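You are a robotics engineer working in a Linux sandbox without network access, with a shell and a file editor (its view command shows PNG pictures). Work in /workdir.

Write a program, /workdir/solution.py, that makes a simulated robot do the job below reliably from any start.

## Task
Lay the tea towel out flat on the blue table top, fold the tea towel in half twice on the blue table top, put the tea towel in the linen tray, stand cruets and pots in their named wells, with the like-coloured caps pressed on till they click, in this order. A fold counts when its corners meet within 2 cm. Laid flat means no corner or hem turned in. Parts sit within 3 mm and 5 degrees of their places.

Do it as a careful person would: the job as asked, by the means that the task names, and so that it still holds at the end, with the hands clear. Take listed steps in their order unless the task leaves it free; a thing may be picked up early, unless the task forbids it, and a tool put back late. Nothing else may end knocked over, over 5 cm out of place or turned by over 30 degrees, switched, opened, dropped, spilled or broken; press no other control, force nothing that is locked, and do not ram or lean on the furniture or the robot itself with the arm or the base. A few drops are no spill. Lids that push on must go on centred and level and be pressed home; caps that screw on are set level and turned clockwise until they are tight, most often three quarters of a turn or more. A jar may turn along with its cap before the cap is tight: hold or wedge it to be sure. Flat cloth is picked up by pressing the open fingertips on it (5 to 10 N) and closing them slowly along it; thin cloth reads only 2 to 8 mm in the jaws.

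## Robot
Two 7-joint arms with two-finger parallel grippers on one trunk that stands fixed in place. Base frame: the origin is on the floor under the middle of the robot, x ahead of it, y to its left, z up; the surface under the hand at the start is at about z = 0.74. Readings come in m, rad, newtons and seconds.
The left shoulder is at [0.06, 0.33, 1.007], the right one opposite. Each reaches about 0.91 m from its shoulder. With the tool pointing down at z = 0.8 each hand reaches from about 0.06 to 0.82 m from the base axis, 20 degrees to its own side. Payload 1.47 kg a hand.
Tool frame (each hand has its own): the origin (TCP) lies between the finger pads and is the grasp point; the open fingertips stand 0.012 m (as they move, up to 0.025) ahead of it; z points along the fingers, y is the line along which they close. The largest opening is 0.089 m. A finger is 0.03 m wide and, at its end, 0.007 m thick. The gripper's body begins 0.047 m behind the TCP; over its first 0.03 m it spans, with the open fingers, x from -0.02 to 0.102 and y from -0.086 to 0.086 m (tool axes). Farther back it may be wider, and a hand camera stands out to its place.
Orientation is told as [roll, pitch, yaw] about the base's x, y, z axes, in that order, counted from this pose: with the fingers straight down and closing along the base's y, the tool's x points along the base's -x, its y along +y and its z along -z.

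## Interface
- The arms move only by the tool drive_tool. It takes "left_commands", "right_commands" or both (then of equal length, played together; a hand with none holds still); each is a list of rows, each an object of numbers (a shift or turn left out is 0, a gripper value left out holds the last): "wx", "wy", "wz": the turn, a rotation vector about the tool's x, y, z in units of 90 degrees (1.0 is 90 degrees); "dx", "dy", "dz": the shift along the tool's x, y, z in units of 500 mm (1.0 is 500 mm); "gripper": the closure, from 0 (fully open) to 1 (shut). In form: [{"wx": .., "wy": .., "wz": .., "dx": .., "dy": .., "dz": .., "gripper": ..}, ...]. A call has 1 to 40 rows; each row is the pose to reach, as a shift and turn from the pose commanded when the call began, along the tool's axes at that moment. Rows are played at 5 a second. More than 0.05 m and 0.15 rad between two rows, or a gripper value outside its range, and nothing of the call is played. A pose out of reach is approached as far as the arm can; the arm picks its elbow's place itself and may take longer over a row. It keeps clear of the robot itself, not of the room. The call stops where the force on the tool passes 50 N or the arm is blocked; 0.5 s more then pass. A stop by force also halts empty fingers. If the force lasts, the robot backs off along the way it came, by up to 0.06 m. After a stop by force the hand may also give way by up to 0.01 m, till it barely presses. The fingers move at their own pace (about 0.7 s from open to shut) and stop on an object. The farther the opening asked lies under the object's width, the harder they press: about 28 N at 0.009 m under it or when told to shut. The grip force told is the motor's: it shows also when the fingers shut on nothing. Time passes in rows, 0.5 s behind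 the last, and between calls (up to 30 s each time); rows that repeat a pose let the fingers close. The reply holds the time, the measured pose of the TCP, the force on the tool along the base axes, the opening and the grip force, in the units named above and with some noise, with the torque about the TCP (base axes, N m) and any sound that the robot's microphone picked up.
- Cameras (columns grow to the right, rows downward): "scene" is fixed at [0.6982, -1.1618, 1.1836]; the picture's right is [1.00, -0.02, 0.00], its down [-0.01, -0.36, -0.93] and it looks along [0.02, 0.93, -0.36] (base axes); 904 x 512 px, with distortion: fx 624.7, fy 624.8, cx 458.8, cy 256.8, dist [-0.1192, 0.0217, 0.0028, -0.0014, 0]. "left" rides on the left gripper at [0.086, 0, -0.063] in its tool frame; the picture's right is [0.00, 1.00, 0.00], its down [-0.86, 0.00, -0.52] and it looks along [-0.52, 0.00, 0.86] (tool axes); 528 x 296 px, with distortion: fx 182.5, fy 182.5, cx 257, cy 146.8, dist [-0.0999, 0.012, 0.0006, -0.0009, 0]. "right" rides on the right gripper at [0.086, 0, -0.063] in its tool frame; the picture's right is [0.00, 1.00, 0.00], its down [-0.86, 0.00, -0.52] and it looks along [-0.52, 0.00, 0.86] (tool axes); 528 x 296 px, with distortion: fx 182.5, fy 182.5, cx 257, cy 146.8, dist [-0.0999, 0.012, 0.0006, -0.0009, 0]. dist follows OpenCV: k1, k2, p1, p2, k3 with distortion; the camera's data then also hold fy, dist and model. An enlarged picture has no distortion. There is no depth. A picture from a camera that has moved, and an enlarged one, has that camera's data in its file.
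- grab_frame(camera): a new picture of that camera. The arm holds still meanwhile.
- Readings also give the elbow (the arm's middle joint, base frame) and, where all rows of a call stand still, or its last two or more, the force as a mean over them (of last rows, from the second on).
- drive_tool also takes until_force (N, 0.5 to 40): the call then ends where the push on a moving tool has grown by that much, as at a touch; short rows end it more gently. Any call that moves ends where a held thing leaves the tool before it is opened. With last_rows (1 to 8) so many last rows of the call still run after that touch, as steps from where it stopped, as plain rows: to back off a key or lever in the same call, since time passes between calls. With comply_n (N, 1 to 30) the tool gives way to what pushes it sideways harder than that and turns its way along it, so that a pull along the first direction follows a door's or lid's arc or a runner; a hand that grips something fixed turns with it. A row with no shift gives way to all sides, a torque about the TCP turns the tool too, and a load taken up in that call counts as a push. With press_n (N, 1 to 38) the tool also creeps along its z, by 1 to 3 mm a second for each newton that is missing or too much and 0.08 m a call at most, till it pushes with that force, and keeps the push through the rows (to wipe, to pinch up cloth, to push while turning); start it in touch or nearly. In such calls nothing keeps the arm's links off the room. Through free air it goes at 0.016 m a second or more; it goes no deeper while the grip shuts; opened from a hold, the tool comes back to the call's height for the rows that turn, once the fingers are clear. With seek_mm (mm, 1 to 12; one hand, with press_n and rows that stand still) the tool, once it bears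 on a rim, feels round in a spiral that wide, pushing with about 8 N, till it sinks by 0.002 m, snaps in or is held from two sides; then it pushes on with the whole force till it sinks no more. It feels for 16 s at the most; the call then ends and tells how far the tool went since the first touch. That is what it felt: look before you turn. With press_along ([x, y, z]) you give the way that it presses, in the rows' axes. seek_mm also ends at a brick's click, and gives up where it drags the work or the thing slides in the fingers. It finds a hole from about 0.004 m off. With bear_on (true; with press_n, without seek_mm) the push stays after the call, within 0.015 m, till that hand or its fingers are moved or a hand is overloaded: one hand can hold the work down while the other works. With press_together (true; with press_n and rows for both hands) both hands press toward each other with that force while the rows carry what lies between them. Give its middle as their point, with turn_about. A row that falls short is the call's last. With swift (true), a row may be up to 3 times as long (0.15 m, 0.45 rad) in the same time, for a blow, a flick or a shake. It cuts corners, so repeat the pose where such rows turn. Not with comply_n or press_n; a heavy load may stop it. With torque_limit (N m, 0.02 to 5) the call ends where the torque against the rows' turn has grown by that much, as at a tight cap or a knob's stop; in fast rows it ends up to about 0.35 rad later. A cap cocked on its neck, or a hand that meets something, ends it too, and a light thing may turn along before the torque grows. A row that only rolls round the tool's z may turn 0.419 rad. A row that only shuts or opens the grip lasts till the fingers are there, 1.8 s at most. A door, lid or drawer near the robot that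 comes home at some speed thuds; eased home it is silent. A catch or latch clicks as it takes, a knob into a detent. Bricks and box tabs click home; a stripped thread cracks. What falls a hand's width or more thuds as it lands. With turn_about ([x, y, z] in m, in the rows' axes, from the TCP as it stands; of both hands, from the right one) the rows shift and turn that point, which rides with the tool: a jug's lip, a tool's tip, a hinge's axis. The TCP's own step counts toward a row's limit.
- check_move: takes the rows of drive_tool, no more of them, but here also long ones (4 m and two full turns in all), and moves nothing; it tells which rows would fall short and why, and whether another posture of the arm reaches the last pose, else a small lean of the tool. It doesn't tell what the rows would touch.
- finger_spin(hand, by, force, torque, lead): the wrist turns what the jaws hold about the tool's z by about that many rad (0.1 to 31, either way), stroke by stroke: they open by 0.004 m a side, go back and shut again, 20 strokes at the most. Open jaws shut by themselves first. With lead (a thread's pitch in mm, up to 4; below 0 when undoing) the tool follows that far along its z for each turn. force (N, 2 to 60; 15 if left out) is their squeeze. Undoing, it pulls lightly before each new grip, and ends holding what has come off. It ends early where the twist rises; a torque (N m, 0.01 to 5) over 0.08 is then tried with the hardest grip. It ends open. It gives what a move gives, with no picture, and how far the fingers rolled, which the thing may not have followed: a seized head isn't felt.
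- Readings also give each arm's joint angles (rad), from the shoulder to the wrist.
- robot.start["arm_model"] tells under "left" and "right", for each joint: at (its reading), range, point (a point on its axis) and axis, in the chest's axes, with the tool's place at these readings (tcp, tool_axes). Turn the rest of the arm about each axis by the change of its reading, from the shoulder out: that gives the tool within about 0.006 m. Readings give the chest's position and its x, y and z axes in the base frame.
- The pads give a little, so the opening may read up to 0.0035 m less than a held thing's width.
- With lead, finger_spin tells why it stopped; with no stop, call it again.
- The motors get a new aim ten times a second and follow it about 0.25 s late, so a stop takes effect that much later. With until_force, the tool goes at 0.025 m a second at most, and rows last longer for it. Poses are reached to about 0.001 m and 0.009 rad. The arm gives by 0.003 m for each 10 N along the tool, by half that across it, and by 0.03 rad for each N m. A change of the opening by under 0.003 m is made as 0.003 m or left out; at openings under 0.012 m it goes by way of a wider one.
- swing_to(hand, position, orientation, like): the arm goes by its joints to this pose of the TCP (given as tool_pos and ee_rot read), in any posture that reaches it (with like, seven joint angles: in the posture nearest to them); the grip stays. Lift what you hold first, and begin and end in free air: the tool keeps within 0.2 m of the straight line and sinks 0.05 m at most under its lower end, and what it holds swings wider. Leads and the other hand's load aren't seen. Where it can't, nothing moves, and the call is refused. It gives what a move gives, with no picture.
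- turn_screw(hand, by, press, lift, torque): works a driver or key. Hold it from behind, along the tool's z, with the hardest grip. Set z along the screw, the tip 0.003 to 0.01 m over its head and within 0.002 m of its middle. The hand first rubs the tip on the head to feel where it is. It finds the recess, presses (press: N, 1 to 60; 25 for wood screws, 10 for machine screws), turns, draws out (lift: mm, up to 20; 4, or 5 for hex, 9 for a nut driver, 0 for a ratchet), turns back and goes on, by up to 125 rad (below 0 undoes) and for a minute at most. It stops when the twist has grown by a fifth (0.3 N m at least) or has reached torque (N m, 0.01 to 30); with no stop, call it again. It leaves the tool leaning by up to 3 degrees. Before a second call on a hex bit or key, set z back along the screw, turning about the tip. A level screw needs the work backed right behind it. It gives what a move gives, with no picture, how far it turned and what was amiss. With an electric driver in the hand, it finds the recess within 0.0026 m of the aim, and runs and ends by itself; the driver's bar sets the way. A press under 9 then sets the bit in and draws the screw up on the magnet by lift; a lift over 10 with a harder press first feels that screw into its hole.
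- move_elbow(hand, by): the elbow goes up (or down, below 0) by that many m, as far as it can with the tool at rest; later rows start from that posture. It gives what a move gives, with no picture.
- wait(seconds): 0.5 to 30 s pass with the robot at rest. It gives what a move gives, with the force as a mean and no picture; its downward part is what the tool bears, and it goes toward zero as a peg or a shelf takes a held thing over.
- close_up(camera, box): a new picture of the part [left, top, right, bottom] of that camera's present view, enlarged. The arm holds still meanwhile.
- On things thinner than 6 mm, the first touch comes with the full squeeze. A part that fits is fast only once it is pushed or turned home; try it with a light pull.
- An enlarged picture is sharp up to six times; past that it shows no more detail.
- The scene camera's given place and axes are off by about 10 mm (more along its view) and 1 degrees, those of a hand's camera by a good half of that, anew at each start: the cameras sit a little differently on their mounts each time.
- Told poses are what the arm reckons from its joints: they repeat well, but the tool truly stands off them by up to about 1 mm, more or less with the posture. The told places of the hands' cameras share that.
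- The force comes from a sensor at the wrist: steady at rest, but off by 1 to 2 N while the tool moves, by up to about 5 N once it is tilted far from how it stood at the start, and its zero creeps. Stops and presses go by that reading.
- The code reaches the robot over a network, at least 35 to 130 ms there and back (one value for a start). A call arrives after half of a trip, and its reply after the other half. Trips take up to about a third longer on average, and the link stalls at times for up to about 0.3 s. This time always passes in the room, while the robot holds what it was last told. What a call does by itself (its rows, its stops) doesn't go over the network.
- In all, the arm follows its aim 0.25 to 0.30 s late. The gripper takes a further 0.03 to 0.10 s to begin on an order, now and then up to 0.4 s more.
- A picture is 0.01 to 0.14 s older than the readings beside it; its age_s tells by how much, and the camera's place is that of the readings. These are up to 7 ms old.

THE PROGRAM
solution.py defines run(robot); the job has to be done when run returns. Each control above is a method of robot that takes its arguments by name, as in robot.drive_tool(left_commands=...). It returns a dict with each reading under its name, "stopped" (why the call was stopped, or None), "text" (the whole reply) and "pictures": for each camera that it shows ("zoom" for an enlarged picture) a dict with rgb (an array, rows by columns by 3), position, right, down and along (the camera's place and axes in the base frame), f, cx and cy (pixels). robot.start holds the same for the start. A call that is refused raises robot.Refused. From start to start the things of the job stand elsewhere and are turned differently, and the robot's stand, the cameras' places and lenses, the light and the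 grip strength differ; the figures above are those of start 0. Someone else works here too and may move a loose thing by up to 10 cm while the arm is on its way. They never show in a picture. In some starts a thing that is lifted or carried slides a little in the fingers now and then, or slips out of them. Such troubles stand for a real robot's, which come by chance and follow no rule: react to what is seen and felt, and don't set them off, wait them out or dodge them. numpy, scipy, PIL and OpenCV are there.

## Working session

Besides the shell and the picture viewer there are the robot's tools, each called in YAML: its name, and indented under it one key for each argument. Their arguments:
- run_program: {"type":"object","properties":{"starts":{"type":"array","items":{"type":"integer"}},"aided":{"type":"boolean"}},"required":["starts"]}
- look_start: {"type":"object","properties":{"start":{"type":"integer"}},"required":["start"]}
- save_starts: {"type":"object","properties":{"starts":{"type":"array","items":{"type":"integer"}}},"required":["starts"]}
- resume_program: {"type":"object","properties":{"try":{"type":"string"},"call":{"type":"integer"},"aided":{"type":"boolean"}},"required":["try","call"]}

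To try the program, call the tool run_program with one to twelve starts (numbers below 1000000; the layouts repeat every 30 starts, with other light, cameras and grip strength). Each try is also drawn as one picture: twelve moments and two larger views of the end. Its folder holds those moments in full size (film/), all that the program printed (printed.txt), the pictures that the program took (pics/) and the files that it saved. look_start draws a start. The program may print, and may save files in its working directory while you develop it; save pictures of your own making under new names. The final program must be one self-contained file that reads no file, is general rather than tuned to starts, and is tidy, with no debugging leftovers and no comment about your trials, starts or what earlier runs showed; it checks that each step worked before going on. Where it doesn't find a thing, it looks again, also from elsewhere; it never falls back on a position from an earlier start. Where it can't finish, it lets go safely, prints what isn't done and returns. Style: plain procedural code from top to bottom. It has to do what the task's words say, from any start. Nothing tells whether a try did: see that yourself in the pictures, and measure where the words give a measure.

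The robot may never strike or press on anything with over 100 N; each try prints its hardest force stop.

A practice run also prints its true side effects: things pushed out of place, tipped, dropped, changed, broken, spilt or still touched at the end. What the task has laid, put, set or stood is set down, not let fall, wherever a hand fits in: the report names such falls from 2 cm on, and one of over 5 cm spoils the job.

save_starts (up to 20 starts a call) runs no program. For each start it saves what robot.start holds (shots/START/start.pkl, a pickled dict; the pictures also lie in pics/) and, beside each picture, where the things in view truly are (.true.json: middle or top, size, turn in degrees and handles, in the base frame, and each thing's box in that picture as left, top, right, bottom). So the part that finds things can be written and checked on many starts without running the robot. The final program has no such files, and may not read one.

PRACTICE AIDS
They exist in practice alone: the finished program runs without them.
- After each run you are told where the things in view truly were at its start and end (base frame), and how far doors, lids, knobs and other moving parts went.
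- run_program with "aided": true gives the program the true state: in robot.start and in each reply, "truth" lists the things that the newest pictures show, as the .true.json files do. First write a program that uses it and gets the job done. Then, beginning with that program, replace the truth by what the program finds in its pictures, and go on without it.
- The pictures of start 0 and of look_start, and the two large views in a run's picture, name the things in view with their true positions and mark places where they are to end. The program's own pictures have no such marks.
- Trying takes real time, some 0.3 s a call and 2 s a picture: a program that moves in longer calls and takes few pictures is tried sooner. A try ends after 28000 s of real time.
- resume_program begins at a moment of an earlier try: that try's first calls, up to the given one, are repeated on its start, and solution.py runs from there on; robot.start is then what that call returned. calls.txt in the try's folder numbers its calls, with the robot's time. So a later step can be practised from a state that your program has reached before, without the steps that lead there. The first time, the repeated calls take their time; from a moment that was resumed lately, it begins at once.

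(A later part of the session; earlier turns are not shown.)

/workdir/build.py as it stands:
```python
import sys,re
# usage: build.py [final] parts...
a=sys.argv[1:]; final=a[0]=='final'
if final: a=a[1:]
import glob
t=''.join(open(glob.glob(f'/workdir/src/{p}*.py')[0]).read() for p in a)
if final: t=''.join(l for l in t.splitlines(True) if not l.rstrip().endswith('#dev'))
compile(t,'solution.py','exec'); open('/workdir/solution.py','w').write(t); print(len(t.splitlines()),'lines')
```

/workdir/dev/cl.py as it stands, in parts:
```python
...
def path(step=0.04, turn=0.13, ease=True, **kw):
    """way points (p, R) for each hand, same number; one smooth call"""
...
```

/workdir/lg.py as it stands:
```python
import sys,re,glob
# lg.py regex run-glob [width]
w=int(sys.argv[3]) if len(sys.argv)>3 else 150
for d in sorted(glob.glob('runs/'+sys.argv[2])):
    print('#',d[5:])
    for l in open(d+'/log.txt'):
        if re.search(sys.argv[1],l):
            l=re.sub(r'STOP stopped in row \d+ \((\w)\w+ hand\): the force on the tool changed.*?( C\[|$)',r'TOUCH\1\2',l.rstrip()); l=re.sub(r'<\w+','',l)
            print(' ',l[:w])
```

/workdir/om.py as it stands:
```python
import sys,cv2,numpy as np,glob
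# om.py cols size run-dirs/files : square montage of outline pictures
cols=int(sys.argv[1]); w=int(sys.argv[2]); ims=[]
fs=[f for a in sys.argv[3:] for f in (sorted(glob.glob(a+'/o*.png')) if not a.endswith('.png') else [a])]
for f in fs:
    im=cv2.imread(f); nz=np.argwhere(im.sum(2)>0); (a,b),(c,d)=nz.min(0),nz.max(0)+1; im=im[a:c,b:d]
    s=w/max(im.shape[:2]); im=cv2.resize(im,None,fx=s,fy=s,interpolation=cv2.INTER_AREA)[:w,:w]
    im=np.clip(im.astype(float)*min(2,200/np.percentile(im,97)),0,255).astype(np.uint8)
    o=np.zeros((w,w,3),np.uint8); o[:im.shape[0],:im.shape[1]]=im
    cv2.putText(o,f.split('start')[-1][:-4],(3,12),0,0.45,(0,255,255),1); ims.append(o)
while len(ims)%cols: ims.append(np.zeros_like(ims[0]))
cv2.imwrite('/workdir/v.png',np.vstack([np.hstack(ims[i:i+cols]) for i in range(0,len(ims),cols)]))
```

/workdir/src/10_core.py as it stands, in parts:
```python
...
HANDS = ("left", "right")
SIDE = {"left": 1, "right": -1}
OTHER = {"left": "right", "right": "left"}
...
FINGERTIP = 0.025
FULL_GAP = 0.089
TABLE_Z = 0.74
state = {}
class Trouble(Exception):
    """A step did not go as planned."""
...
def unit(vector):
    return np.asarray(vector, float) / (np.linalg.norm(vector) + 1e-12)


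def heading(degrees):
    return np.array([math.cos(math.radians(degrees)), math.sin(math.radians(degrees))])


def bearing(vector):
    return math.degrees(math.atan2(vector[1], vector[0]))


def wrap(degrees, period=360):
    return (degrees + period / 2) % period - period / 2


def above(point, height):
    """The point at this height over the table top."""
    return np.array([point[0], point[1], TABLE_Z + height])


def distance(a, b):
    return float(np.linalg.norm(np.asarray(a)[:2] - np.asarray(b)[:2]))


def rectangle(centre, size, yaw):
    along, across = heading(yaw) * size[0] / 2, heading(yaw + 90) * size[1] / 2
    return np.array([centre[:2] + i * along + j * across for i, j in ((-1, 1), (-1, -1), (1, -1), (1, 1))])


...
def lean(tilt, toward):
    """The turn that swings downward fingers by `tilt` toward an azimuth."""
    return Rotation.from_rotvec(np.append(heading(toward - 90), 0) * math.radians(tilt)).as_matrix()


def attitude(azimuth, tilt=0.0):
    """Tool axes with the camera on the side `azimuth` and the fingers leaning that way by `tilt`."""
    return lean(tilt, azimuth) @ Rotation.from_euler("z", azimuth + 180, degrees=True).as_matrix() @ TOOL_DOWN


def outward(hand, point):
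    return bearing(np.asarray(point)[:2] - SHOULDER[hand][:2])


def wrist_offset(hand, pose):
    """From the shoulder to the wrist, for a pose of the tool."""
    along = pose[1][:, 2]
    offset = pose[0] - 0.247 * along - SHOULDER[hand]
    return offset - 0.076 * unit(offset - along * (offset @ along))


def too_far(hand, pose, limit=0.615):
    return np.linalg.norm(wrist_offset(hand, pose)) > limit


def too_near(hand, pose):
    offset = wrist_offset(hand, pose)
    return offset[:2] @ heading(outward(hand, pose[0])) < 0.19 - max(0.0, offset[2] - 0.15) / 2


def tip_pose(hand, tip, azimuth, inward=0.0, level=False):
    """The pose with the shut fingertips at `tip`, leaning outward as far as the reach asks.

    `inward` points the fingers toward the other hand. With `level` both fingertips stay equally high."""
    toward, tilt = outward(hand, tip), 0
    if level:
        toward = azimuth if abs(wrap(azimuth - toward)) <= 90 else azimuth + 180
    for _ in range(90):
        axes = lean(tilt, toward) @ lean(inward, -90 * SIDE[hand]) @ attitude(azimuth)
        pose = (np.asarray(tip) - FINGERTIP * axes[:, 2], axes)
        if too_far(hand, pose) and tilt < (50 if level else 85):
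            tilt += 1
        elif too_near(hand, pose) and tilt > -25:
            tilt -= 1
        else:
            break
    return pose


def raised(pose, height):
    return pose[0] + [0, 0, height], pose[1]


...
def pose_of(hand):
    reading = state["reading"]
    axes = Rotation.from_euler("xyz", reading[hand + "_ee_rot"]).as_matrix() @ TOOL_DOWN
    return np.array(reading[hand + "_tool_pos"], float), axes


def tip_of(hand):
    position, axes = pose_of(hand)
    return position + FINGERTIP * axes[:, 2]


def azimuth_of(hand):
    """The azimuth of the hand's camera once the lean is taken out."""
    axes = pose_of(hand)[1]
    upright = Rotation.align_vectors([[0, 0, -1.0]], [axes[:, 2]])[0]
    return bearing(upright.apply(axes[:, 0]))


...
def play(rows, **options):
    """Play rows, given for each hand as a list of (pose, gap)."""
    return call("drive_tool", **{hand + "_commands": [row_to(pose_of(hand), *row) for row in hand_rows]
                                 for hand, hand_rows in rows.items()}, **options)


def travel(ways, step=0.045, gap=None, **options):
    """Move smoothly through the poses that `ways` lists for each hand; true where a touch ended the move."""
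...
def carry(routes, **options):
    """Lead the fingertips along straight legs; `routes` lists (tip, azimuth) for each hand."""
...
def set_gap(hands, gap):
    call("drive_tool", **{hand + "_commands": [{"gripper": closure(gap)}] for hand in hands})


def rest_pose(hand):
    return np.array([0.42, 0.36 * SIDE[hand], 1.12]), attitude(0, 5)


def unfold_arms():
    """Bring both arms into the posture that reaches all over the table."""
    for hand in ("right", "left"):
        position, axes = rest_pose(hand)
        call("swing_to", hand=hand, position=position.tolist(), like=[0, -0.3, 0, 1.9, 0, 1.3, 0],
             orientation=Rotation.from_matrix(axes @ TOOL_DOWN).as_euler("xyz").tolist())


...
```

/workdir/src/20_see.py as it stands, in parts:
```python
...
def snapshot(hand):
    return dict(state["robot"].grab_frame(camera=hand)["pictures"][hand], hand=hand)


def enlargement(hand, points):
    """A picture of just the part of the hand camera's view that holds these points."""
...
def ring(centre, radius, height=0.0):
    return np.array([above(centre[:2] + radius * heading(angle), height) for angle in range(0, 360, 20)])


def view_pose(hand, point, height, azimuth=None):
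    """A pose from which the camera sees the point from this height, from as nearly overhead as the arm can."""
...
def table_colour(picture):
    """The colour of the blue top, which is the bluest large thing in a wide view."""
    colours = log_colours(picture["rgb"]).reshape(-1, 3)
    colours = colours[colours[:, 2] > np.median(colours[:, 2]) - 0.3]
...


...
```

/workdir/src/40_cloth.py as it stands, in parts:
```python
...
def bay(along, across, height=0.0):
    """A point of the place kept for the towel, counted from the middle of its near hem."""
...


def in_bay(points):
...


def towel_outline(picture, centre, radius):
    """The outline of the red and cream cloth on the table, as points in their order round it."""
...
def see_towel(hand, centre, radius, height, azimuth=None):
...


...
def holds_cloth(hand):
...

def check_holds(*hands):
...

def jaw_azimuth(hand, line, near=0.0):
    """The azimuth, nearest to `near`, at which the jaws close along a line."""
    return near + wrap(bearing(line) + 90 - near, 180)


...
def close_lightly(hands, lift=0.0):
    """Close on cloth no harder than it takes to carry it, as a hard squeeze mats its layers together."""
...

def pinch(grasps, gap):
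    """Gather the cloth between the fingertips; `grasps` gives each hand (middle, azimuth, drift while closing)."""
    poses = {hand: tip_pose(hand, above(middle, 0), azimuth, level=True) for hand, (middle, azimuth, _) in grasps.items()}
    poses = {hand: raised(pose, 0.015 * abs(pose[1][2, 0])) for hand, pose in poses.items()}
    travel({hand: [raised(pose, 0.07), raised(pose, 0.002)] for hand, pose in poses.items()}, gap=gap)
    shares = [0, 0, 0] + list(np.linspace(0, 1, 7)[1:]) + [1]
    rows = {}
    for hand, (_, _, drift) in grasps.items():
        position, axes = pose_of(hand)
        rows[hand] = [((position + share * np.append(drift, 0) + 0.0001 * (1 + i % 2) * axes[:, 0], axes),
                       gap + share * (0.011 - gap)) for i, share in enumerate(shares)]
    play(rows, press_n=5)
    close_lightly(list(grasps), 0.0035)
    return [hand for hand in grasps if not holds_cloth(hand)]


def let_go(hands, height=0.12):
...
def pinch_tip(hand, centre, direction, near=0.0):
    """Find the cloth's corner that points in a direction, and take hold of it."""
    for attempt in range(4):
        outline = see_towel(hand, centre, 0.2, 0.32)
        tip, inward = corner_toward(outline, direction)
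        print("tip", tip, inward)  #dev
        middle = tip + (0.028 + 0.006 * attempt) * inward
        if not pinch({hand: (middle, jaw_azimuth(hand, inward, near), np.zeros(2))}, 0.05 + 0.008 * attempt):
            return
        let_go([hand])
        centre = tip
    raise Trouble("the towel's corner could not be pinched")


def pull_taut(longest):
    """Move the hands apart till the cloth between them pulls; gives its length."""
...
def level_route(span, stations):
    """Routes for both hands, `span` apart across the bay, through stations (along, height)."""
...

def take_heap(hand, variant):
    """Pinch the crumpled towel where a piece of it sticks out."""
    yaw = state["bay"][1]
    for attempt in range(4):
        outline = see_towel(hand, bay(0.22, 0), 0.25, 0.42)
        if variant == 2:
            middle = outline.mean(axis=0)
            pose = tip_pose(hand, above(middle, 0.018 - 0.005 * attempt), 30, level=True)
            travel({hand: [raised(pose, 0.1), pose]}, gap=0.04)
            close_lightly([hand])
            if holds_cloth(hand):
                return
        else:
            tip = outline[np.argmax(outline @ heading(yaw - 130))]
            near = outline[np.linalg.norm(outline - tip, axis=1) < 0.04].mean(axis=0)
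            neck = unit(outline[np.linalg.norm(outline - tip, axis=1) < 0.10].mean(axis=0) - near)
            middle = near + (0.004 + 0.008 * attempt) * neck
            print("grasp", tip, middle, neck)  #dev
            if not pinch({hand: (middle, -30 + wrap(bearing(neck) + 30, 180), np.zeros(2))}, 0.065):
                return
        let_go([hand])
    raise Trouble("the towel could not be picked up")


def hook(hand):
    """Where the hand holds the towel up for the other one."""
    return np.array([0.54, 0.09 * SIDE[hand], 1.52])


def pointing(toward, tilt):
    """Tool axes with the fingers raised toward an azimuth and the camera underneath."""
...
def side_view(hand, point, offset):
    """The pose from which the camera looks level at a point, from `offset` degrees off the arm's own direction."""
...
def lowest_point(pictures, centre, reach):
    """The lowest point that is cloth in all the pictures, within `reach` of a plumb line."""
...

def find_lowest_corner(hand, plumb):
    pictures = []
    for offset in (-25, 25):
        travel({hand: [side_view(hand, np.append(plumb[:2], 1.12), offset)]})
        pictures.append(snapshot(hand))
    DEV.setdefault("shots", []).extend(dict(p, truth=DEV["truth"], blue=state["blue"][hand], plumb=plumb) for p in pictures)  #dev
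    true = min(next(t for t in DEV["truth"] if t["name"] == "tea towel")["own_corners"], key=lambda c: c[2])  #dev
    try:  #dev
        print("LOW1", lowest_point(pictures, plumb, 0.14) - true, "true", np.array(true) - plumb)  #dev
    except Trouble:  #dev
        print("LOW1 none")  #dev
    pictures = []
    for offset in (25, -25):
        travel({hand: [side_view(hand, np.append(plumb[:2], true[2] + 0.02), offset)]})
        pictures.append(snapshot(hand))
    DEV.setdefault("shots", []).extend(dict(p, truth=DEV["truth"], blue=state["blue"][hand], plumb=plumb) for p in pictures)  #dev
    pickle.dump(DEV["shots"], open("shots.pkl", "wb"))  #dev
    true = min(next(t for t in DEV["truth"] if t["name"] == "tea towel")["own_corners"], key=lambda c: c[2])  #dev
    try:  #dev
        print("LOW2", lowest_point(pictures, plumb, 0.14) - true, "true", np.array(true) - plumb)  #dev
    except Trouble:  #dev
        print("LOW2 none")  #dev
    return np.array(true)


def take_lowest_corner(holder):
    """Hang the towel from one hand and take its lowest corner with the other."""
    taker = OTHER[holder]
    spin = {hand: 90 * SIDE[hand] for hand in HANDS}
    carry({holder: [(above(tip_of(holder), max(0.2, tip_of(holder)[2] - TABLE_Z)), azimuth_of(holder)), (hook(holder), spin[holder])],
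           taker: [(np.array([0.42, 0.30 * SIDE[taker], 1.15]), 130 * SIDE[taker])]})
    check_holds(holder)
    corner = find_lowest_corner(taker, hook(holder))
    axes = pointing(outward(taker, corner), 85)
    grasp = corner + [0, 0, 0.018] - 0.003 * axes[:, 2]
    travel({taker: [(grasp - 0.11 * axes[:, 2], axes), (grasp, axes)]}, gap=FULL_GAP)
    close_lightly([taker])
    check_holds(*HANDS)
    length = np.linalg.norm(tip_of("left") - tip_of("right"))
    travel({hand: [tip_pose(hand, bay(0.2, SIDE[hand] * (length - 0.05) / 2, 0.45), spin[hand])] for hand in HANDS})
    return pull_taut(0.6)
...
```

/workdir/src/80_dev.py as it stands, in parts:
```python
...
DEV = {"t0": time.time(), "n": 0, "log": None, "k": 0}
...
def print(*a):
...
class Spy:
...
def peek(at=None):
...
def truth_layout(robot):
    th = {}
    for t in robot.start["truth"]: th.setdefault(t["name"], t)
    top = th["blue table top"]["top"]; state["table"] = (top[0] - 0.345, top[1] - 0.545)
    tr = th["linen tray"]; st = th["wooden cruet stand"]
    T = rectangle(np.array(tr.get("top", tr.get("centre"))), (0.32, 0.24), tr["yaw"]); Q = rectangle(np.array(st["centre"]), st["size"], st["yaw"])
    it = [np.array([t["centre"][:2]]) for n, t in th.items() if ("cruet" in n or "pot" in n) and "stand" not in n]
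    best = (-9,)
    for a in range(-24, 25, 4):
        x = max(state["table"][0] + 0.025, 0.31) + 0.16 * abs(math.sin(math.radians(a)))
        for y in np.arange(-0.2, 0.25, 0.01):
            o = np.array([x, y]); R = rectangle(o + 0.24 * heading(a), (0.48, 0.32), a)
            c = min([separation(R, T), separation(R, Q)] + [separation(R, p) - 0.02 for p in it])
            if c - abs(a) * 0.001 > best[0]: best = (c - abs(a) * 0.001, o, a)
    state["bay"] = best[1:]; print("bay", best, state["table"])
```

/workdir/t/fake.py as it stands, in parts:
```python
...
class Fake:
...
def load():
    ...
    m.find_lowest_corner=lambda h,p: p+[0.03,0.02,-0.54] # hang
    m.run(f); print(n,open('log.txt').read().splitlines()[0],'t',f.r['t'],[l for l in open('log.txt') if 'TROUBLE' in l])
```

```bash
cd /workdir && python3 - <<'E'
p='/workdir/src/10_core.py'; t=open(p).read()
a=t.index("def tip_pose"); b=t.index("def raised")
t=t[:a]+'''def tip_pose(hand, tip, azimuth, tilt=0, level=False):
    """The pose with the shut fingertips at `tip`, leaning outward by `tilt` or as far as the reach asks.

    With `level` both fingertips stay equally high."""
    toward = outward(hand, tip)
    if level:
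        toward = azimuth if abs(wrap(azimuth - toward)) <= 90 else azimuth + 180

    def leaning(angle):
        axes = lean(angle, toward) @ attitude(azimuth)
        return np.asarray(tip) - FINGERTIP * axes[:, 2], axes

    def stretch(angle):
        return np.linalg.norm(wrist_offset(hand, leaning(angle)))

    while too_far(hand, leaning(tilt)) and tilt < 85 and stretch(tilt + 1) < stretch(tilt) - 0.0004:
        tilt += 1
    while too_near(hand, leaning(tilt)) and tilt > -25:
        tilt -= 1
    return leaning(tilt)


'''+t[b:]
open(p,'w').write(t)

p='/workdir/src/40_cloth.py'; t=open(p).read()
t=t.replace('''def jaw_azimuth(hand, line, near=0.0):
    """The azimuth, nearest to `near`, at which the jaws close along a line."""
    return near + wrap(bearing(line) + 90 - near, 180)
''','''def jaw_azimuth(line, near):
    """The azimuth, nearest to `near`, at which the jaws close along a line."""
    return near + wrap(bearing(line) + 90 - near, 180)
''')
t=t.replace("jaw_azimuth(hand, inward, near)","jaw_azimuth(inward, near)")
t=t.replace('''def pinch(grasps, gap):''','''def pinch(grasps, gap, tilt=0, force=5):''')
t=t.replace("tip_pose(hand, above(middle, 0), azimuth, level=True)","tip_pose(hand, above(middle, 0), azimuth, tilt, level=True)")
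t=t.replace("play(rows, press_n=5)","play(rows, press_n=force)")
a=t.index("def take_heap"); b=t.index("def hook")
t=t[:a]+'''def take_heap(hand):
    """Pick the crumpled towel up by a fold on its top."""
    for attempt in range(5):
        middle = see_towel(hand, bay(0.22, 0), 0.25, 0.42).mean(axis=0)
        pose = tip_pose(hand, above(middle, 0.018 - 0.004 * attempt), -30, level=True)
        travel({hand: [raised(pose, 0.1), pose]}, gap=0.04)
        close_lightly([hand])
        if holds_cloth(hand):
            return
        let_go([hand])
    raise Trouble("the towel could not be picked up")


'''+t[b:]
a=t.index("def find_lowest_corner")
t=t[:a]+'''def find_lowest_corner(hand, plumb):
    corner = np.append(plumb[:2], 1.12)
    for offsets in ((-25, 25), (28, 0, -28)):
        pictures = []
        for offset in offsets:
            travel({hand: [side_view(hand, np.append(plumb[:2], corner[2] + 0.02), offset)]})
            pictures.append(snapshot(hand))
        DEV.setdefault("shots", []).extend(dict(p, truth=DEV["truth"], plumb=plumb) for p in pictures)  #dev
        corner = lowest_point(pictures, plumb, 0.15)
        true = min(next(t for t in DEV["truth"] if t["name"] == "tea towel")["own_corners"], key=lambda c: c[2])  #dev
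        print("LOW", corner - true, "true", np.array(true) - plumb)  #dev
    return corner


def take_lowest_corner(holder):
    """Hang the towel from one hand and take its lowest corner with the other; gives the length between them."""
    taker = OTHER[holder]
    spin = {hand: 90 * SIDE[hand] for hand in HANDS}
    carry({holder: [(above(tip_of(holder), max(0.2, tip_of(holder)[2] - TABLE_Z)), azimuth_of(holder)), (hook(holder), spin[holder])],
           taker: [(np.array([0.45, 0.28 * SIDE[taker], 1.15]), spin[taker])]})
    check_holds(holder)
    corner = find_lowest_corner(taker, hook(holder))
    axes = pointing(-spin[taker], 85)
    grasp = corner + [0, 0, 0.014]
    travel({taker: [(grasp - 0.11 * axes[:, 2], axes), (grasp, axes)]}, gap=FULL_GAP)
    set_gap([taker], 0)
    check_holds(*HANDS)
    length = np.linalg.norm(tip_of("left") - tip_of("right"))
    travel({hand: [tip_pose(hand, bay(0.15, SIDE[hand] * (length - 0.01) / 2, 0.45), spin[hand])] for hand in HANDS})
    return pull_taut(0.62)


def take_opposite_corners():
    take_heap("right")
    holder = "right"
    for turn in range(5):
        span = take_lowest_corner(holder)
        if span > 0.53 and turn:
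            return span, OTHER[holder]
        loose, holder = holder, OTHER[holder]
        carry({holder: [(hook(holder), 90 * SIDE[holder])],
               loose: [(hook(holder) + [0, 0.45 * span * SIDE[loose], -0.7 * span], 90 * SIDE[loose])]})
        set_gap([loose], FULL_GAP)
    raise Trouble("the towel's opposite corners were not found")


def take_short_side(span, keeper):
    """From two opposite corners, lay the other two on the table and change one hand over to the keeper's neighbour."""
    changer, side, yaw = OTHER[keeper], SIDE[keeper], state["bay"][1]
    carry(level_route(span - 0.025, [(0.03, 0.33), (0.22, 0.14), (0.30, 0.11)]), step=0.03)
    carry({changer: [(bay(0.30, -0.12 * side, 0.04), azimuth_of(changer))]})
    let_go([changer], 0.2)
    pinch_tip(changer, bay(0.14, 0.05 * side), heading(yaw + 145 * side), yaw - 20 * side)
    carry({keeper: [(bay(0.25, 0.18 * side, 0.25), yaw + 45 * side), (bay(0.1, 0.11 * side, 0.52), yaw)],
           changer: [(bay(0.12, -0.02 * side, 0.25), azimuth_of(changer)), (bay(0.1, -0.11 * side, 0.52), yaw)]})


def lay_away():
    """Hang the towel before the table and draw it over the edge into the bay."""
    span = pull_taut(0.33) - 0.006
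    origin, yaw = state["bay"]
    start = origin - heading(yaw) * (origin[0] - state["table"][0] + 0.06) / heading(yaw)[0]
    carry({hand: [(above(start + [0, SIDE[hand] * span / 2], height), yaw) for height in (0.52, 0.38)] for hand in HANDS})
    peek(start)  #dev
    carry(level_route(span, [(0.15, 0.22), (0.38, 0.06), (0.46, 0.012)]), step=0.03)
    check_holds(*HANDS)
    let_go(HANDS, 0.2)


def true_corners():
    return np.array(next(t for t in DEV["truth"] if t["name"] == "tea towel")["own_corners"])[:, :2]


def inspect(tag, centre, radius):
    yaw = state["bay"][1]
    travel({"right": [rest_pose("right")], "left": [view_pose("left", centre, 0.45, yaw + 70)]})
    picture = enlargement("left", ring(centre, radius))
    DEV.setdefault("shots", []).append(dict(picture, truth=DEV["truth"], tag=tag, blue=state["blue"]["left"], bay=state["bay"], table=state["table"]))
    pickle.dump(DEV["shots"], open("shots.pkl", "wb"))
    print("LOOK", tag, np.round(in_bay(true_corners()) * 1000).astype(int).tolist(), next(t for t in DEV["truth"] if t["name"] == "tea towel")["lies_open"])
    return towel_outline(picture, centre, radius)


def fold_lengthwise(variant):
    yaw = state["bay"][1]
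    true = true_corners()
    index = {(hand, end): np.argmax(true @ heading(yaw + SIDE[hand] * angle)) for hand in HANDS for end, angle in (("near", 135), ("far", 45))}
    near = {hand: true[index[hand, "near"]] for hand in HANDS}
    across = unit(near["left"] - near["right"])
    along = np.array([across[1], -across[0]])
    grasps, inset = {}, {}
    for hand in HANDS:
        inward = -SIDE[hand] * across
        if variant == 1:
            grasps[hand] = (near[hand] + 0.028 * inward + 0.013 * along, bearing(along), 0.015 * inward)
            inset[hand] = (0.043, 0.013)
        else:
            grasps[hand] = (near[hand] + 0.018 * inward + 0.026 * along, bearing(along) + 90 * SIDE[hand], np.zeros(2))
            inset[hand] = (0.018, 0.026)
    if pinch(grasps, 0.042):
        raise Trouble("a near corner was missed")
    span = distance(tip_of("left"), tip_of("right"))
    crease = in_bay(np.array([max(state["table"][0] + 0.04, 0.42), state["bay"][0][1]]))[0]
    offset = in_bay((tip_of("left") + tip_of("right")) / 2)[1]
    carry({hand: [(bay(a, offset + SIDE[hand] * span / 2, h), azimuth_of(hand)) for a, h in ((0.03, 0.1), (crease - 0.085, 0.22), (crease + 0.1, 0.13))] for hand in HANDS}, step=0.03)
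    for hand in HANDS:
        DEV["shots"].append(dict(snapshot(hand), truth=DEV["truth"], tag="mid", blue=state["blue"][hand], bay=state["bay"], table=state["table"]))
    true = true_corners()
    far = {hand: true[index[hand, "far"]] for hand in HANDS}
    across = unit(far["left"] - far["right"])
    along = np.array([across[1], -across[0]])
    middle = (far["left"] + far["right"]) / 2 - inset["left"][1] * along
    carry({hand: [(above(middle + SIDE[hand] * across * span / 2 - back * along, h), azimuth_of(hand)) for back, h in ((0.04, 0.045), (0.0, 0.012))] for hand in HANDS}, step=0.025)
    peek()
    let_go(HANDS, 0.15)
    DEV["pairs"] = index
    true = true_corners()
    print("MISS1", [np.round(1000 * (in_bay(true[index[hand, "near"]]) - in_bay(true[index[hand, "far"]]))) for hand in HANDS])


def fold_crosswise(variant):
    yaw = state["bay"][1]
    true, index = true_corners(), DEV["pairs"]
    far = {hand: (true[index[hand, "far"]] + true[index[hand, "near"]]) / 2 for hand in HANDS}
    across = unit(far["left"] - far["right"])
    along = np.array([across[1], -across[0]])
    width = distance(far["left"], far["right"])
    spots = {"left": far["right"] - 0.022 * along, "right": far["right"] - 0.215 * along}
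    inset = {1: 0.026, 2: 0.014, 3: 0.035}[variant]
    for hand in ("right", "left"):
        if pinch({hand: (spots[hand] + inset * across, bearing(along), np.zeros(2))}, 0.045 if variant < 3 else 0.06, 25 * (hand == "right"), 9 if variant == 3 else 6):
            raise Trouble("a side corner was missed")
    length = width - 2 * inset
    travel({hand: [tip_pose(hand, above(spots[hand] + (inset + share * length) * across, h), bearing(along), 25 * (hand == "right"), level=True)
                   for share, h in ((0.1, 0.04), (0.5, 0.115), (0.85, 0.05), (1, 0.016))] for hand in HANDS}, step=0.025)
    peek()
    set_gap(HANDS, 0.05)
    travel({hand: [raised(pose_of(hand), 0.12)] for hand in HANDS})
'''
open(p,'w').write(t)
E
cat > src/90_exp.py <<'E'
def run(robot):
    state.update(robot=Spy(robot), reading=robot.start, mount={hand: np.zeros(6) for hand in HANDS})
    truth_layout(robot)
    unfold_arms()
    state["lens"] = {hand: snapshot(hand) for hand in HANDS}
    state["blue"] = {hand: table_colour(state["lens"][hand]) for hand in HANDS}
    v1, v2 = {4: (1, 1), 2: (2, 1), 14: (2, 2), 7: (2, 3), 11: (1, 2), 21: (2, 1), 1: (1, 3), 5: (2, 2)}.get(DEV["id"], (2, 1))
    try:
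        print("VARIANT", v1, v2)
        take_short_side(*take_opposite_corners())
        lay_away()
        inspect("flat", bay(0.24, 0), 0.33)
        fold_lengthwise(v1)
        inspect("fold1", np.mean(true_corners(), axis=0) - [0.12, 0], 0.24)
        fold_crosswise(v2)
        inspect("fold2", np.mean(true_corners(), axis=0) - [0.12, 0.08], 0.2)
    except (Trouble, robot.Refused) as trouble:
        print("TROUBLE", trouble)
        peek()
    pickle.dump(DEV.get("shots"), open("shots.pkl", "wb"))
E
python3 build.py 10 20 40 80 90; python3 - <<'E'
t=open('/workdir/t/fake.py').read()
t=t.replace("    m.run(f)","    m.true_corners=lambda: m.rectangle(m.bay(.24,0),(.48,.32),m.state['bay'][1]); m.DEV['truth']=f.start['truth']; m.peek=lambda *a:0\n    m.run(f)") if 'true_corners' not in t else t
open('/workdir/t/fake.py','w').write(t)
E
python3 t/fake.py 4 5 7 2>&1 | tail -12
```

```text
757 lines
4 bay (np.float64(0.04513127816966685), array([0.36, 0.  ]), 0) (0.3350000000000001, -0.5950000000000001) t 120.89999999999999 []
5 bay (np.float64(-0.04499999999994772), array([0.31, 0.04]), 0) (0.235, -0.49500000000000005) t 122.30000000000003 []
FAR right [ 0.896 -0.107  0.77 ]
7 bay (np.float64(0.04699999999986064), array([0.46, 0.06]), 0) (0.43500000000000005, -0.49500000000000005) t 123.30000000000001 []
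```

```bash
cd /workdir && sed -i 's/if c - abs(a) \* 0.001 > best\[0\]: best = (c - abs(a) \* 0.001, o, a)/c = min(c, 0.04) - abs(a) * 0.001 - 0.02 * abs(y)\n            if c > best[0]: best = (c, o, a)/' src/80_dev.py && python3 build.py 10 20 40 80 90 && cd /tmp && python3 - <<'E'
import sys; sys.path.insert(0,'/workdir/t')
from fake import *
m=load()
for n in range(30):
    try:
        m.truth_layout(Fake(n))
    except Exception as e: pass
    print(n, open('log.txt').read().splitlines()[-1][16:22], m.state['bay'],end=' | ')
E
```

```text
758 lines
0 -0.004 (array([ 0.41, -0.02]), 0) | 1 0.0385 (array([0.41, 0.07]), 0) | 2 0.0317 (array([0.36, 0.06]), 0) | 3 -0.006 (array([0.421, 0.01 ]), 4) | 4 0.04), (array([0.36, 0.  ]), 0) | 5 -0.045 (array([0.31, 0.04]), 0) | 6 0.0219 (array([0.31, 0.1 ]), 0) | 7 0.0387 (array([0.46, 0.06]), 0) | 8 0.0187 (array([0.31, 0.11]), 0) | 9 0.0115 (array([ 0.41, -0.07]), 0) | 10 -0.064 (array([0.41, 0.04]), 0) | 11 0.0397 (array([0.41, 0.01]), 0) | 12 -0.031 (array([ 0.36, -0.08]), 0) | 13 0.0328 (array([0.41, 0.07]), 0) | 14 0.0188 (array([0.36, 0.18]), 0) | 15 -0.015 (array([ 0.36, -0.05]), 0) | 16 -0.029 (array([0.36, 0.03]), 0) | 17 8.9181 (array([ 0.41, -0.02]), 0) | 18 -0.019 (array([ 0.31, -0.04]), 0) | 19 -0.040 (array([ 0.332, -0.02 ]), -8) | 20 -0.009 (array([0.343, 0.08 ]), -12) | 21 0.0288 (array([0.31, 0.17]), 0) | 22 -0.002 (array([0.382, 0.14 ]), -8) | 23 -0.011 (array([0.382, 0.05 ]), -8) | 24 -0.011 (array([0.382, 0.05 ]), -8) | 25 0.032) (array([0.332, 0.   ]), 8) | 26 -0.026 (array([0.332, 0.05 ]), -8) | 27 0.0082 (array([ 0.421, -0.04 ]), -4) | 28 -0.020 (array([0.31, 0.04]), 0) | 29 -0.067 (array([ 0.425, -0.13 ]), 24) | 
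```

run_program:
  starts: [4,2,14,7,11,21,1,6]
  aided: true

```text
start 4: the program ran to its end; ended at 34 s after 19 calls; force stops 0; side effects: tea towel is still touched; picture: runs/016_start4/film.png
truly, at the start (base frame, m): tea towel middle [0.581, -0.077, 0.76], its own corners [[0.7, -0.074, 0.743], [0.62, -0.029, 0.741], [0.474, -0.183, 0.749], [0.532, -0.075, 0.779]], 20% lying open; blue table top top [0.68, -0.05, 0.74], turned 90.0 degrees; linen tray top [0.518, 0.336, 0.745], turned 176.0 degrees; wooden cruet stand middle [0.682, -0.293, 0.752], turned 78.0 degrees; oil cruet middle [0.489, -0.485, 0.791], turned 133.0 degrees; vinegar cruet middle [0.389, -0.595, 0.791], turned 31.0 degrees; salt pot middle [0.625, -0.457, 0.77], turned 13.0 degrees; pepper pot middle [0.471, -0.286, 0.77], turned -93.0 degrees; green cruet cap middle [0.414, -0.479, 0.75], turned -149.0 degrees; purple cruet cap middle [0.531, -0.345, 0.75], turned 52.0 degrees; red thumb nut middle [0.47, -0.69, 0.748], turned 90.0 degrees; red thumb nut middle [0.56, -0.69, 0.748], turned 90.0 degrees; silver trough middle [0.45, -0.753, 0.748], turned -90.0 degrees; linen tray middle [0.518, 0.336, 0.765], turned 176.0 degrees
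truly, at the end (base frame, m): tea towel middle [0.55, -0.093, 1.413], its own corners [[0.577, -0.16, 1.187], [0.579, -0.056, 1.256], [0.565, -0.073, 1.379], [0.523, -0.074, 1.531]], 9% lying open; blue table top top [0.68, -0.05, 0.74], turned 90.0 degrees; linen tray top [0.518, 0.336, 0.745], turned 176.0 degrees; wooden cruet stand middle [0.682, -0.293, 0.752], turned 78.0 degrees; oil cruet middle [0.489, -0.485, 0.791], turned 133.0 degrees; vinegar cruet middle [0.389, -0.595, 0.791], turned 31.0 degrees; salt pot middle [0.625, -0.457, 0.77], turned 13.0 degrees; pepper pot middle [0.471, -0.286, 0.77], turned -93.0 degrees; green cruet cap middle [0.414, -0.479, 0.75], turned -149.0 degrees; purple cruet cap middle [0.531, -0.345, 0.75], turned 52.0 degrees

start 2: the program ran to its end; ended at 35 s after 19 calls; force stops 0; side effects: tea towel is still touched; picture: runs/016_start2/film.png
truly, at the start (base frame, m): tea towel middle [0.581, -0.034, 0.762], its own corners [[0.698, -0.042, 0.741], [0.631, 0.011, 0.741], [0.455, -0.114, 0.741], [0.541, -0.016, 0.796]], 19% lying open; blue table top top [0.68, 0.0, 0.74], turned 90.0 degrees; linen tray top [0.63, 0.384, 0.745], turned 176.0 degrees; wooden cruet stand middle [0.738, -0.421, 0.752], turned 144.0 degrees; oil cruet middle [0.618, -0.153, 0.791], turned -157.0 degrees; vinegar cruet middle [0.442, -0.494, 0.791], turned 171.0 degrees; salt pot middle [0.415, -0.425, 0.77], turned 157.0 degrees; pepper pot middle [0.45, -0.314, 0.77], turned -113.0 degrees; green cruet cap middle [0.458, -0.241, 0.75], turned -139.0 degrees; purple cruet cap middle [0.523, -0.406, 0.75], turned 154.0 degrees; red thumb nut middle [0.47, -0.64, 0.748], turned 90.0 degrees; red thumb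 nut middle [0.56, -0.64, 0.748], turned 90.0 degrees; silver trough middle [0.45, -0.703, 0.748], turned -90.0 degrees; linen tray middle [0.63, 0.384, 0.765], turned 176.0 degrees
truly, at the end (base frame, m): tea towel middle [0.557, -0.074, 1.44], its own corners [[0.548, -0.034, 1.265], [0.615, -0.048, 1.3], [0.541, -0.003, 1.398], [0.529, -0.086, 1.387]], 10% lying open; linen tray top [0.63, 0.384, 0.745], turned 176.0 degrees; wooden cruet stand middle [0.738, -0.421, 0.752], turned 144.0 degrees; oil cruet middle [0.618, -0.153, 0.791], turned -157.0 degrees; vinegar cruet middle [0.442, -0.494, 0.791], turned 171.0 degrees; salt pot middle [0.415, -0.425, 0.77], turned 157.0 degrees; pepper pot middle [0.45, -0.314, 0.77], turned -113.0 degrees; green cruet cap middle [0.458, -0.241, 0.75], turned -139.0 degrees; purple cruet cap middle [0.523, -0.406, 0.75], turned 154.0 degrees

start 14: the program ran to its end; ended at 34 s after 19 calls; force stops 0; side effects: tea towel is still touched; picture: runs/016_start14/film.png
truly, at the start (base frame, m): tea towel middle [0.496, 0.125, 0.758], its own corners [[0.633, 0.071, 0.743], [0.566, 0.152, 0.741], [0.355, 0.06, 0.741], [0.44, 0.146, 0.767]], 23% lying open; blue table top top [0.68, 0.1, 0.74], turned 90.0 degrees; linen tray top [0.657, 0.488, 0.745], turned -178.0 degrees; wooden cruet stand middle [0.667, -0.278, 0.752], turned -86.0 degrees; oil cruet middle [0.455, -0.315, 0.791], turned -127.0 degrees; vinegar cruet middle [0.732, -0.023, 0.791], turned 17.0 degrees; salt pot middle [0.52, -0.219, 0.77], turned -129.0 degrees; pepper pot middle [0.562, -0.091, 0.77], turned -162.0 degrees; green cruet cap middle [0.544, -0.336, 0.75], turned -81.0 degrees; purple cruet cap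 middle [0.463, -0.173, 0.75], turned 14.0 degrees
truly, at the end (base frame, m): tea towel middle [0.55, -0.086, 1.417], its own corners [[0.553, -0.165, 1.216], [0.535, -0.078, 1.249], [0.543, -0.033, 1.351], [0.485, -0.057, 1.381]], 11% lying open; blue table top top [0.68, 0.1, 0.74], turned 90.0 degrees; linen tray top [0.657, 0.488, 0.745], turned -178.0 degrees; wooden cruet stand middle [0.667, -0.278, 0.752], turned -86.0 degrees; oil cruet middle [0.455, -0.315, 0.791], turned -127.0 degrees; vinegar cruet middle [0.732, -0.023, 0.791], turned 17.0 degrees; salt pot middle [0.52, -0.219, 0.77], turned -129.0 degrees; pepper pot middle [0.562, -0.091, 0.77], turned -162.0 degrees; green cruet cap middle [0.544, -0.336, 0.75], turned -81.0 degrees; purple cruet cap middle [0.463, -0.173, 0.75], turned 14.0 degrees

start 7: the program ran to its end; ended at 34 s after 19 calls; force stops 0; side effects: tea towel is still touched; picture: runs/016_start7/film.png
truly, at the start (base frame, m): tea towel middle [0.634, 0.037, 0.758], its own corners [[0.765, 0.062, 0.741], [0.675, 0.086, 0.741], [0.514, -0.063, 0.777], [0.531, -0.071, 0.758]], 22% lying open; blue table top top [0.78, 0.05, 0.74], turned 90.0 degrees; linen tray top [0.695, 0.412, 0.745], turned -174.0 degrees; wooden cruet stand middle [0.734, -0.323, 0.752], turned -91.0 degrees; oil cruet middle [0.601, -0.362, 0.791], turned 176.0 degrees; vinegar cruet middle [0.496, -0.307, 0.791], turned 77.0 degrees; salt pot middle [0.538, -0.413, 0.77], turned -29.0 degrees; pepper pot middle [0.613, -0.167, 0.77], turned -3.0 degrees; green cruet cap middle [0.635, -0.446, 0.75], turned 177.0 degrees; purple cruet cap middle [0.73, -0.172, 0.75], turned 51.0 degrees; red thumb nut middle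 [0.57, -0.59, 0.748], turned 90.0 degrees; red thumb nut middle [0.66, -0.59, 0.748], turned 90.0 degrees; silver trough middle [0.55, -0.653, 0.748], turned -90.0 degrees
truly, at the end (base frame, m): tea towel middle [0.54, -0.088, 1.42], its own corners [[0.519, -0.141, 1.186], [0.55, -0.017, 1.305], [0.546, -0.067, 1.381], [0.53, -0.055, 1.377]], 9% lying open; blue table top top [0.78, 0.05, 0.74], turned 90.0 degrees; linen tray top [0.695, 0.412, 0.745], turned -174.0 degrees; wooden cruet stand middle [0.734, -0.323, 0.752], turned -91.0 degrees; oil cruet middle [0.601, -0.362, 0.791], turned 176.0 degrees; vinegar cruet middle [0.496, -0.307, 0.791], turned 77.0 degrees; salt pot middle [0.538, -0.413, 0.77], turned -29.0 degrees; pepper pot middle [0.613, -0.167, 0.77], turned -3.0 degrees; green cruet cap middle [0.635, -0.446, 0.75], turned 177.0 degrees; purple cruet cap middle [0.73, -0.172, 0.75], turned 51.0 degrees

start 11: the program ran to its end; ended at 34 s after 19 calls; force stops 0; side effects: tea towel is still touched; picture: runs/016_start11/film.png
truly, at the start (base frame, m): tea towel middle [0.597, 0.001, 0.76], its own corners [[0.73, 0.019, 0.743], [0.642, 0.05, 0.741], [0.492, -0.109, 0.745], [0.503, -0.094, 0.749]], 20% lying open; blue table top top [0.73, 0.0, 0.74], turned 90.0 degrees; linen tray top [0.675, 0.37, 0.745], turned 174.0 degrees; wooden cruet stand middle [0.666, -0.408, 0.752], turned 14.0 degrees; oil cruet middle [0.477, -0.34, 0.791], turned 115.0 degrees; vinegar cruet middle [0.563, -0.281, 0.791], turned 100.0 degrees; salt pot middle [0.523, -0.416, 0.77], turned 80.0 degrees; pepper pot middle [0.733, -0.216, 0.77], turned -59.0 degrees; green cruet cap middle [0.624, -0.247, 0.75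], turned 154.0 degrees; purple cruet cap middle [0.448, -0.432, 0.75], turned 9.0 degrees
truly, at the end (base frame, m): tea towel middle [0.546, -0.085, 1.417], its own corners [[0.56, -0.151, 1.188], [0.587, -0.058, 1.28], [0.548, -0.037, 1.377], [0.526, -0.073, 1.388]], 8% lying open; blue table top top [0.73, 0.0, 0.74], turned 90.0 degrees; wooden cruet stand middle [0.666, -0.408, 0.752], turned 14.0 degrees; oil cruet middle [0.477, -0.34, 0.791], turned 115.0 degrees; vinegar cruet middle [0.563, -0.281, 0.791], turned 100.0 degrees; salt pot middle [0.523, -0.416, 0.77], turned 80.0 degrees; pepper pot middle [0.733, -0.216, 0.77], turned -59.0 degrees; green cruet cap middle [0.624, -0.247, 0.75], turned 154.0 degrees; purple cruet cap middle [0.448, -0.432, 0.75], turned 9.0 degrees

start 21: the program ran to its end; ended at 34 s after 19 calls; force stops 0; side effects: tea towel is still touched; picture: runs/016_start21/film.png
truly, at the start (base frame, m): tea towel middle [0.455, 0.072, 0.759], its own corners [[0.586, 0.038, 0.743], [0.511, 0.107, 0.741], [0.305, 0.014, 0.744], [0.415, 0.072, 0.763]], 21% lying open; blue table top top [0.63, 0.1, 0.74], turned 90.0 degrees; linen tray top [0.6, 0.485, 0.745], turned -179.0 degrees; wooden cruet stand middle [0.702, -0.251, 0.752], turned -154.0 degrees; oil cruet middle [0.546, -0.331, 0.791], turned -75.0 degrees; vinegar cruet middle [0.489, -0.047, 0.791], turned -66.0 degrees; salt pot middle [0.426, -0.166, 0.77], turned -129.0 degrees; pepper pot middle [0.395, -0.406, 0.77], turned 90.0 degrees; green cruet cap middle [0.41, -0.078, 0.75], turned 101.0 degrees; purple cruet cap middle [0.418, -0.288, 0.75], turned 23.0 degrees; red thumb nut middle [0.42, -0.54, 0.748], turned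 90.0 degrees; red thumb nut middle [0.51, -0.54, 0.748], turned 90.0 degrees; linen tray middle [0.6, 0.485, 0.765], turned -179.0 degrees
truly, at the end (base frame, m): tea towel middle [0.543, -0.09, 1.424], its own corners [[0.513, -0.134, 1.213], [0.585, -0.069, 1.261], [0.532, -0.06, 1.391], [0.521, -0.08, 1.506]], 10% lying open; blue table top top [0.63, 0.1, 0.74], turned 90.0 degrees; linen tray top [0.6, 0.485, 0.745], turned -179.0 degrees; wooden cruet stand middle [0.702, -0.251, 0.752], turned -154.0 degrees; oil cruet middle [0.546, -0.331, 0.791], turned -75.0 degrees; vinegar cruet middle [0.489, -0.047, 0.791], turned -66.0 degrees; salt pot middle [0.426, -0.166, 0.77], turned -129.0 degrees; pepper pot middle [0.395, -0.406, 0.77], turned 90.0 degrees; green cruet cap middle [0.41, -0.078, 0.75], turned 101.0 degrees; purple cruet cap middle [0.418, -0.288, 0.75], turned 23.0 degrees

start 1: the program ran to its end; ended at 150 s after 85 calls; force stops 0; side effects: tea towel is still touched; picture: runs/016_start1/film.png
truly, at the start (base frame, m): tea towel middle [0.617, 0.092, 0.762], its own corners [[0.741, 0.092, 0.742], [0.657, 0.135, 0.741], [0.49, 0.009, 0.776], [0.575, 0.096, 0.78]], 18% lying open; blue table top top [0.73, 0.05, 0.74], turned 90.0 degrees; linen tray top [0.691, 0.447, 0.745], turned 178.0 degrees; wooden cruet stand middle [0.772, -0.218, 0.752], turned 110.0 degrees; oil cruet middle [0.485, -0.371, 0.791], turned -10.0 degrees; vinegar cruet middle [0.595, -0.367, 0.791], turned -153.0 degrees; salt pot middle [0.779, -0.397, 0.77], turned 6.0 degrees; pepper pot middle [0.43, -0.164, 0.77], turned 32.0 degrees; green cruet cap middle [0.505, -0.17, 0.75], turned -157.0 degrees; purple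 cruet cap middle [0.569, -0.434, 0.75], turned -77.0 degrees; silver trough middle [0.5, -0.653, 0.748], turned -90.0 degrees; red thumb nut middle [0.52, -0.59, 0.748], turned 90.0 degrees; silver trough middle [0.5, -0.719, 0.748], turned -90.0 degrees; silver trough middle [0.5, -0.785, 0.748], turned -90.0 degrees; red thumb nut middle [0.61, -0.59, 0.748], turned 90.0 degrees
truly, at the end (base frame, m): tea towel middle [0.659, -0.001, 0.825], its own corners [[0.678, 0.033, 0.785], [0.553, 0.123, 0.741], [0.678, -0.145, 0.981], [0.68, -0.113, 0.82]], 24% lying open; blue table top top [0.73, 0.05, 0.74], turned 90.0 degrees; linen tray top [0.691, 0.447, 0.745], turned 178.0 degrees; wooden cruet stand middle [0.772, -0.218, 0.752], turned 110.0 degrees; oil cruet middle [0.485, -0.371, 0.791], turned -10.0 degrees; vinegar cruet middle [0.595, -0.367, 0.791], turned -153.0 degrees; salt pot middle [0.779, -0.397, 0.77], turned 6.0 degrees; pepper pot middle [0.43, -0.164, 0.77], turned 32.0 degrees; green cruet cap middle [0.505, -0.17, 0.75], turned -157.0 degrees; purple cruet cap middle [0.569, -0.434, 0.75], turned -77.0 degrees

start 6: the program ran to its end; ended at 33 s after 19 calls; force stops 0; side effects: tea towel is still touched; picture: runs/016_start6/film.png
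truly, at the start (base frame, m): tea towel middle [0.475, 0.108, 0.761], its own corners [[0.591, 0.144, 0.741], [0.503, 0.161, 0.741], [0.373, -0.015, 0.747], [0.403, 0.034, 0.749]], 19% lying open; blue table top top [0.63, 0.1, 0.74], turned 90.0 degrees; linen tray top [0.504, 0.431, 0.745], turned 171.0 degrees; wooden cruet stand middle [0.742, -0.231, 0.752], turned 2.0 degrees; oil cruet middle [0.434, -0.136, 0.791], turned 47.0 degrees; vinegar cruet middle [0.588, -0.104, 0.791], turned -161.0 degrees; salt pot middle [0.386, -0.317, 0.77], turned 1.0 degrees; pepper pot middle [0.402, -0.404, 0.77], turned -29.0 degrees; green cruet cap middle [0.338, -0.265, 0.75], turned -163.0 degrees; purple cruet cap middle [0.586, -0.298, 0.75], turned 115.0 degrees; silver trough middle [0.4, -0.603, 0.748], turned -90.0 degrees; silver trough middle [0.4, -0.669, 0.748], turned -90.0 degrees; red thumb nut middle [0.42, -0.54, 0.748], turned 90.0 degrees; silver trough middle [0.4, -0.735, 0.748], turned -90.0 degrees; red thumb nut middle [0.51, -0.54, 0.748], turned 90.0 degrees; linen tray middle [0.504, 0.431, 0.765], turned 171.0 degrees
truly, at the end (base frame, m): tea towel middle [0.552, -0.095, 1.434], its own corners [[0.607, -0.134, 1.216], [0.581, -0.041, 1.301], [0.584, -0.051, 1.403], [0.552, -0.087, 1.445]], 10% lying open; blue table top top [0.63, 0.1, 0.74], turned 90.0 degrees; linen tray top [0.504, 0.431, 0.745], turned 171.0 degrees; wooden cruet stand middle [0.742, -0.231, 0.752], turned 2.0 degrees; oil cruet middle [0.434, -0.136, 0.791], turned 47.0 degrees; vinegar cruet middle [0.588, -0.104, 0.791], turned -161.0 degrees; salt pot middle [0.386, -0.317, 0.77], turned 1.0 degrees; pepper pot middle [0.402, -0.404, 0.77], turned -29.0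 degrees; green cruet cap middle [0.338, -0.265, 0.75], turned -163.0 degrees; purple cruet cap middle [0.586, -0.298, 0.75], turned 115.0 degrees
```

```bash
cd /workdir && python3 lg.py 'TROUBLE|span|LOOK|MISS|VARI|!!| E\[' '016_*' 150 | sed 's/ C\[\[.*//'; python3 - <<'E'
import glob,os
fs=[]
for d in sorted(glob.glob('/workdir/runs/016_*')): fs+=sorted(glob.glob(d+'/o*.png'))[2:]
os.system('python3 om.py 6 300 '+' '.join(fs))
E
```

```text
# 016_start1
  VARIANT 1 3
  18 find_lowest_corner t32/200 L[641,63,1221] F[0,-1,1] g88.8/0 !!left hand out of reach,approached as far as the arm can: row 5 (row 5: the arm is str
  span 0.3478390614987539
  span 0.5163525810394244
  span 0.5030796868310802
  span 0.5414120421570463
  TROUBLE stopped in row 9 (left hand): the held thing left the tool; the commanded pose is now the measured one
# 016_start11
  VARIANT 1 2
  18 find_lowest_corner t33/232 L[631,66,1249] F[0,3,1] g89.0/0 !!left hand out of reach,approached as far as the arm can: row 4 (row 4: the arm is stre
  TROUBLE the left hand did not get where it was sent
# 016_start14
  VARIANT 2 2
  18 find_lowest_corner t34/237 L[619,71,1280] F[0,-1,-1] g88.8/0 !!left hand out of reach,approached as far as the arm can: row 3 (row 3: the arm is st
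  TROUBLE the left hand did not get where it was sent
# 016_start2
  VARIANT 2 1
  18 find_lowest_corner t34/245 L[598,75,1322] F[-1,-2,2] g88.7/0 !!left hand out of reach,approached as far as the arm can: row 3 (row 3: the arm is st
  TROUBLE the left hand did not get where it was sent
# 016_start21
  VARIANT 2 1
  18 find_lowest_corner t33/249 L[617,70,1282] F[-1,1,-3] g88.9/0 !!left hand out of reach,approached as far as the arm can: row 3 (row 3: the arm is st
  TROUBLE the left hand did not get where it was sent
# 016_start4
  VARIANT 1 1
  18 find_lowest_corner t34/230 L[632,67,1244] F[0,0,0] g88.8/0 !!left hand out of reach,approached as far as the arm can: row 4 (row 4: the arm is stre
  TROUBLE the left hand did not get where it was sent
# 016_start6
  VARIANT 2 1
  18 find_lowest_corner t33/235 L[615,70,1287] F[-1,0,3] g88.8/0 !!left hand out of reach,approached as far as the arm can: row 3 (row 3: the arm is str
  TROUBLE the left hand did not get where it was sent
# 016_start7
  VARIANT 2 3
  18 find_lowest_corner t33/230 L[634,66,1244] F[-1,0,0] g88.8/0 !!left hand out of reach,approached as far as the arm can: row 4 (row 4: the arm is str
  TROUBLE the left hand did not get where it was sentTraceback (most recent call last):
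  File "/workdir/om.py", line 12, in <module>
    cv2.imwrite('/workdir/v.png',np.vstack([np.hstack(ims[i:i+cols]) for i in range(0,len(ims),cols)]))
                                 ~~~~~~~~~^^^^^^^^^^^^^^^^^^^^^^^^^^^^^^^^^^^^^^^^^^^^^^^^^^^^^^^^^^^^
    return _nx.concatenate(arrs, 0, dtype=dtype, casting=casting)
           ~~~~~~~~~~~~~~~^^^^^^^^^^^^^^^^^^^^^^^^^^^^^^^^^^^^^^^
ValueError: need at least one array to concatenate
```

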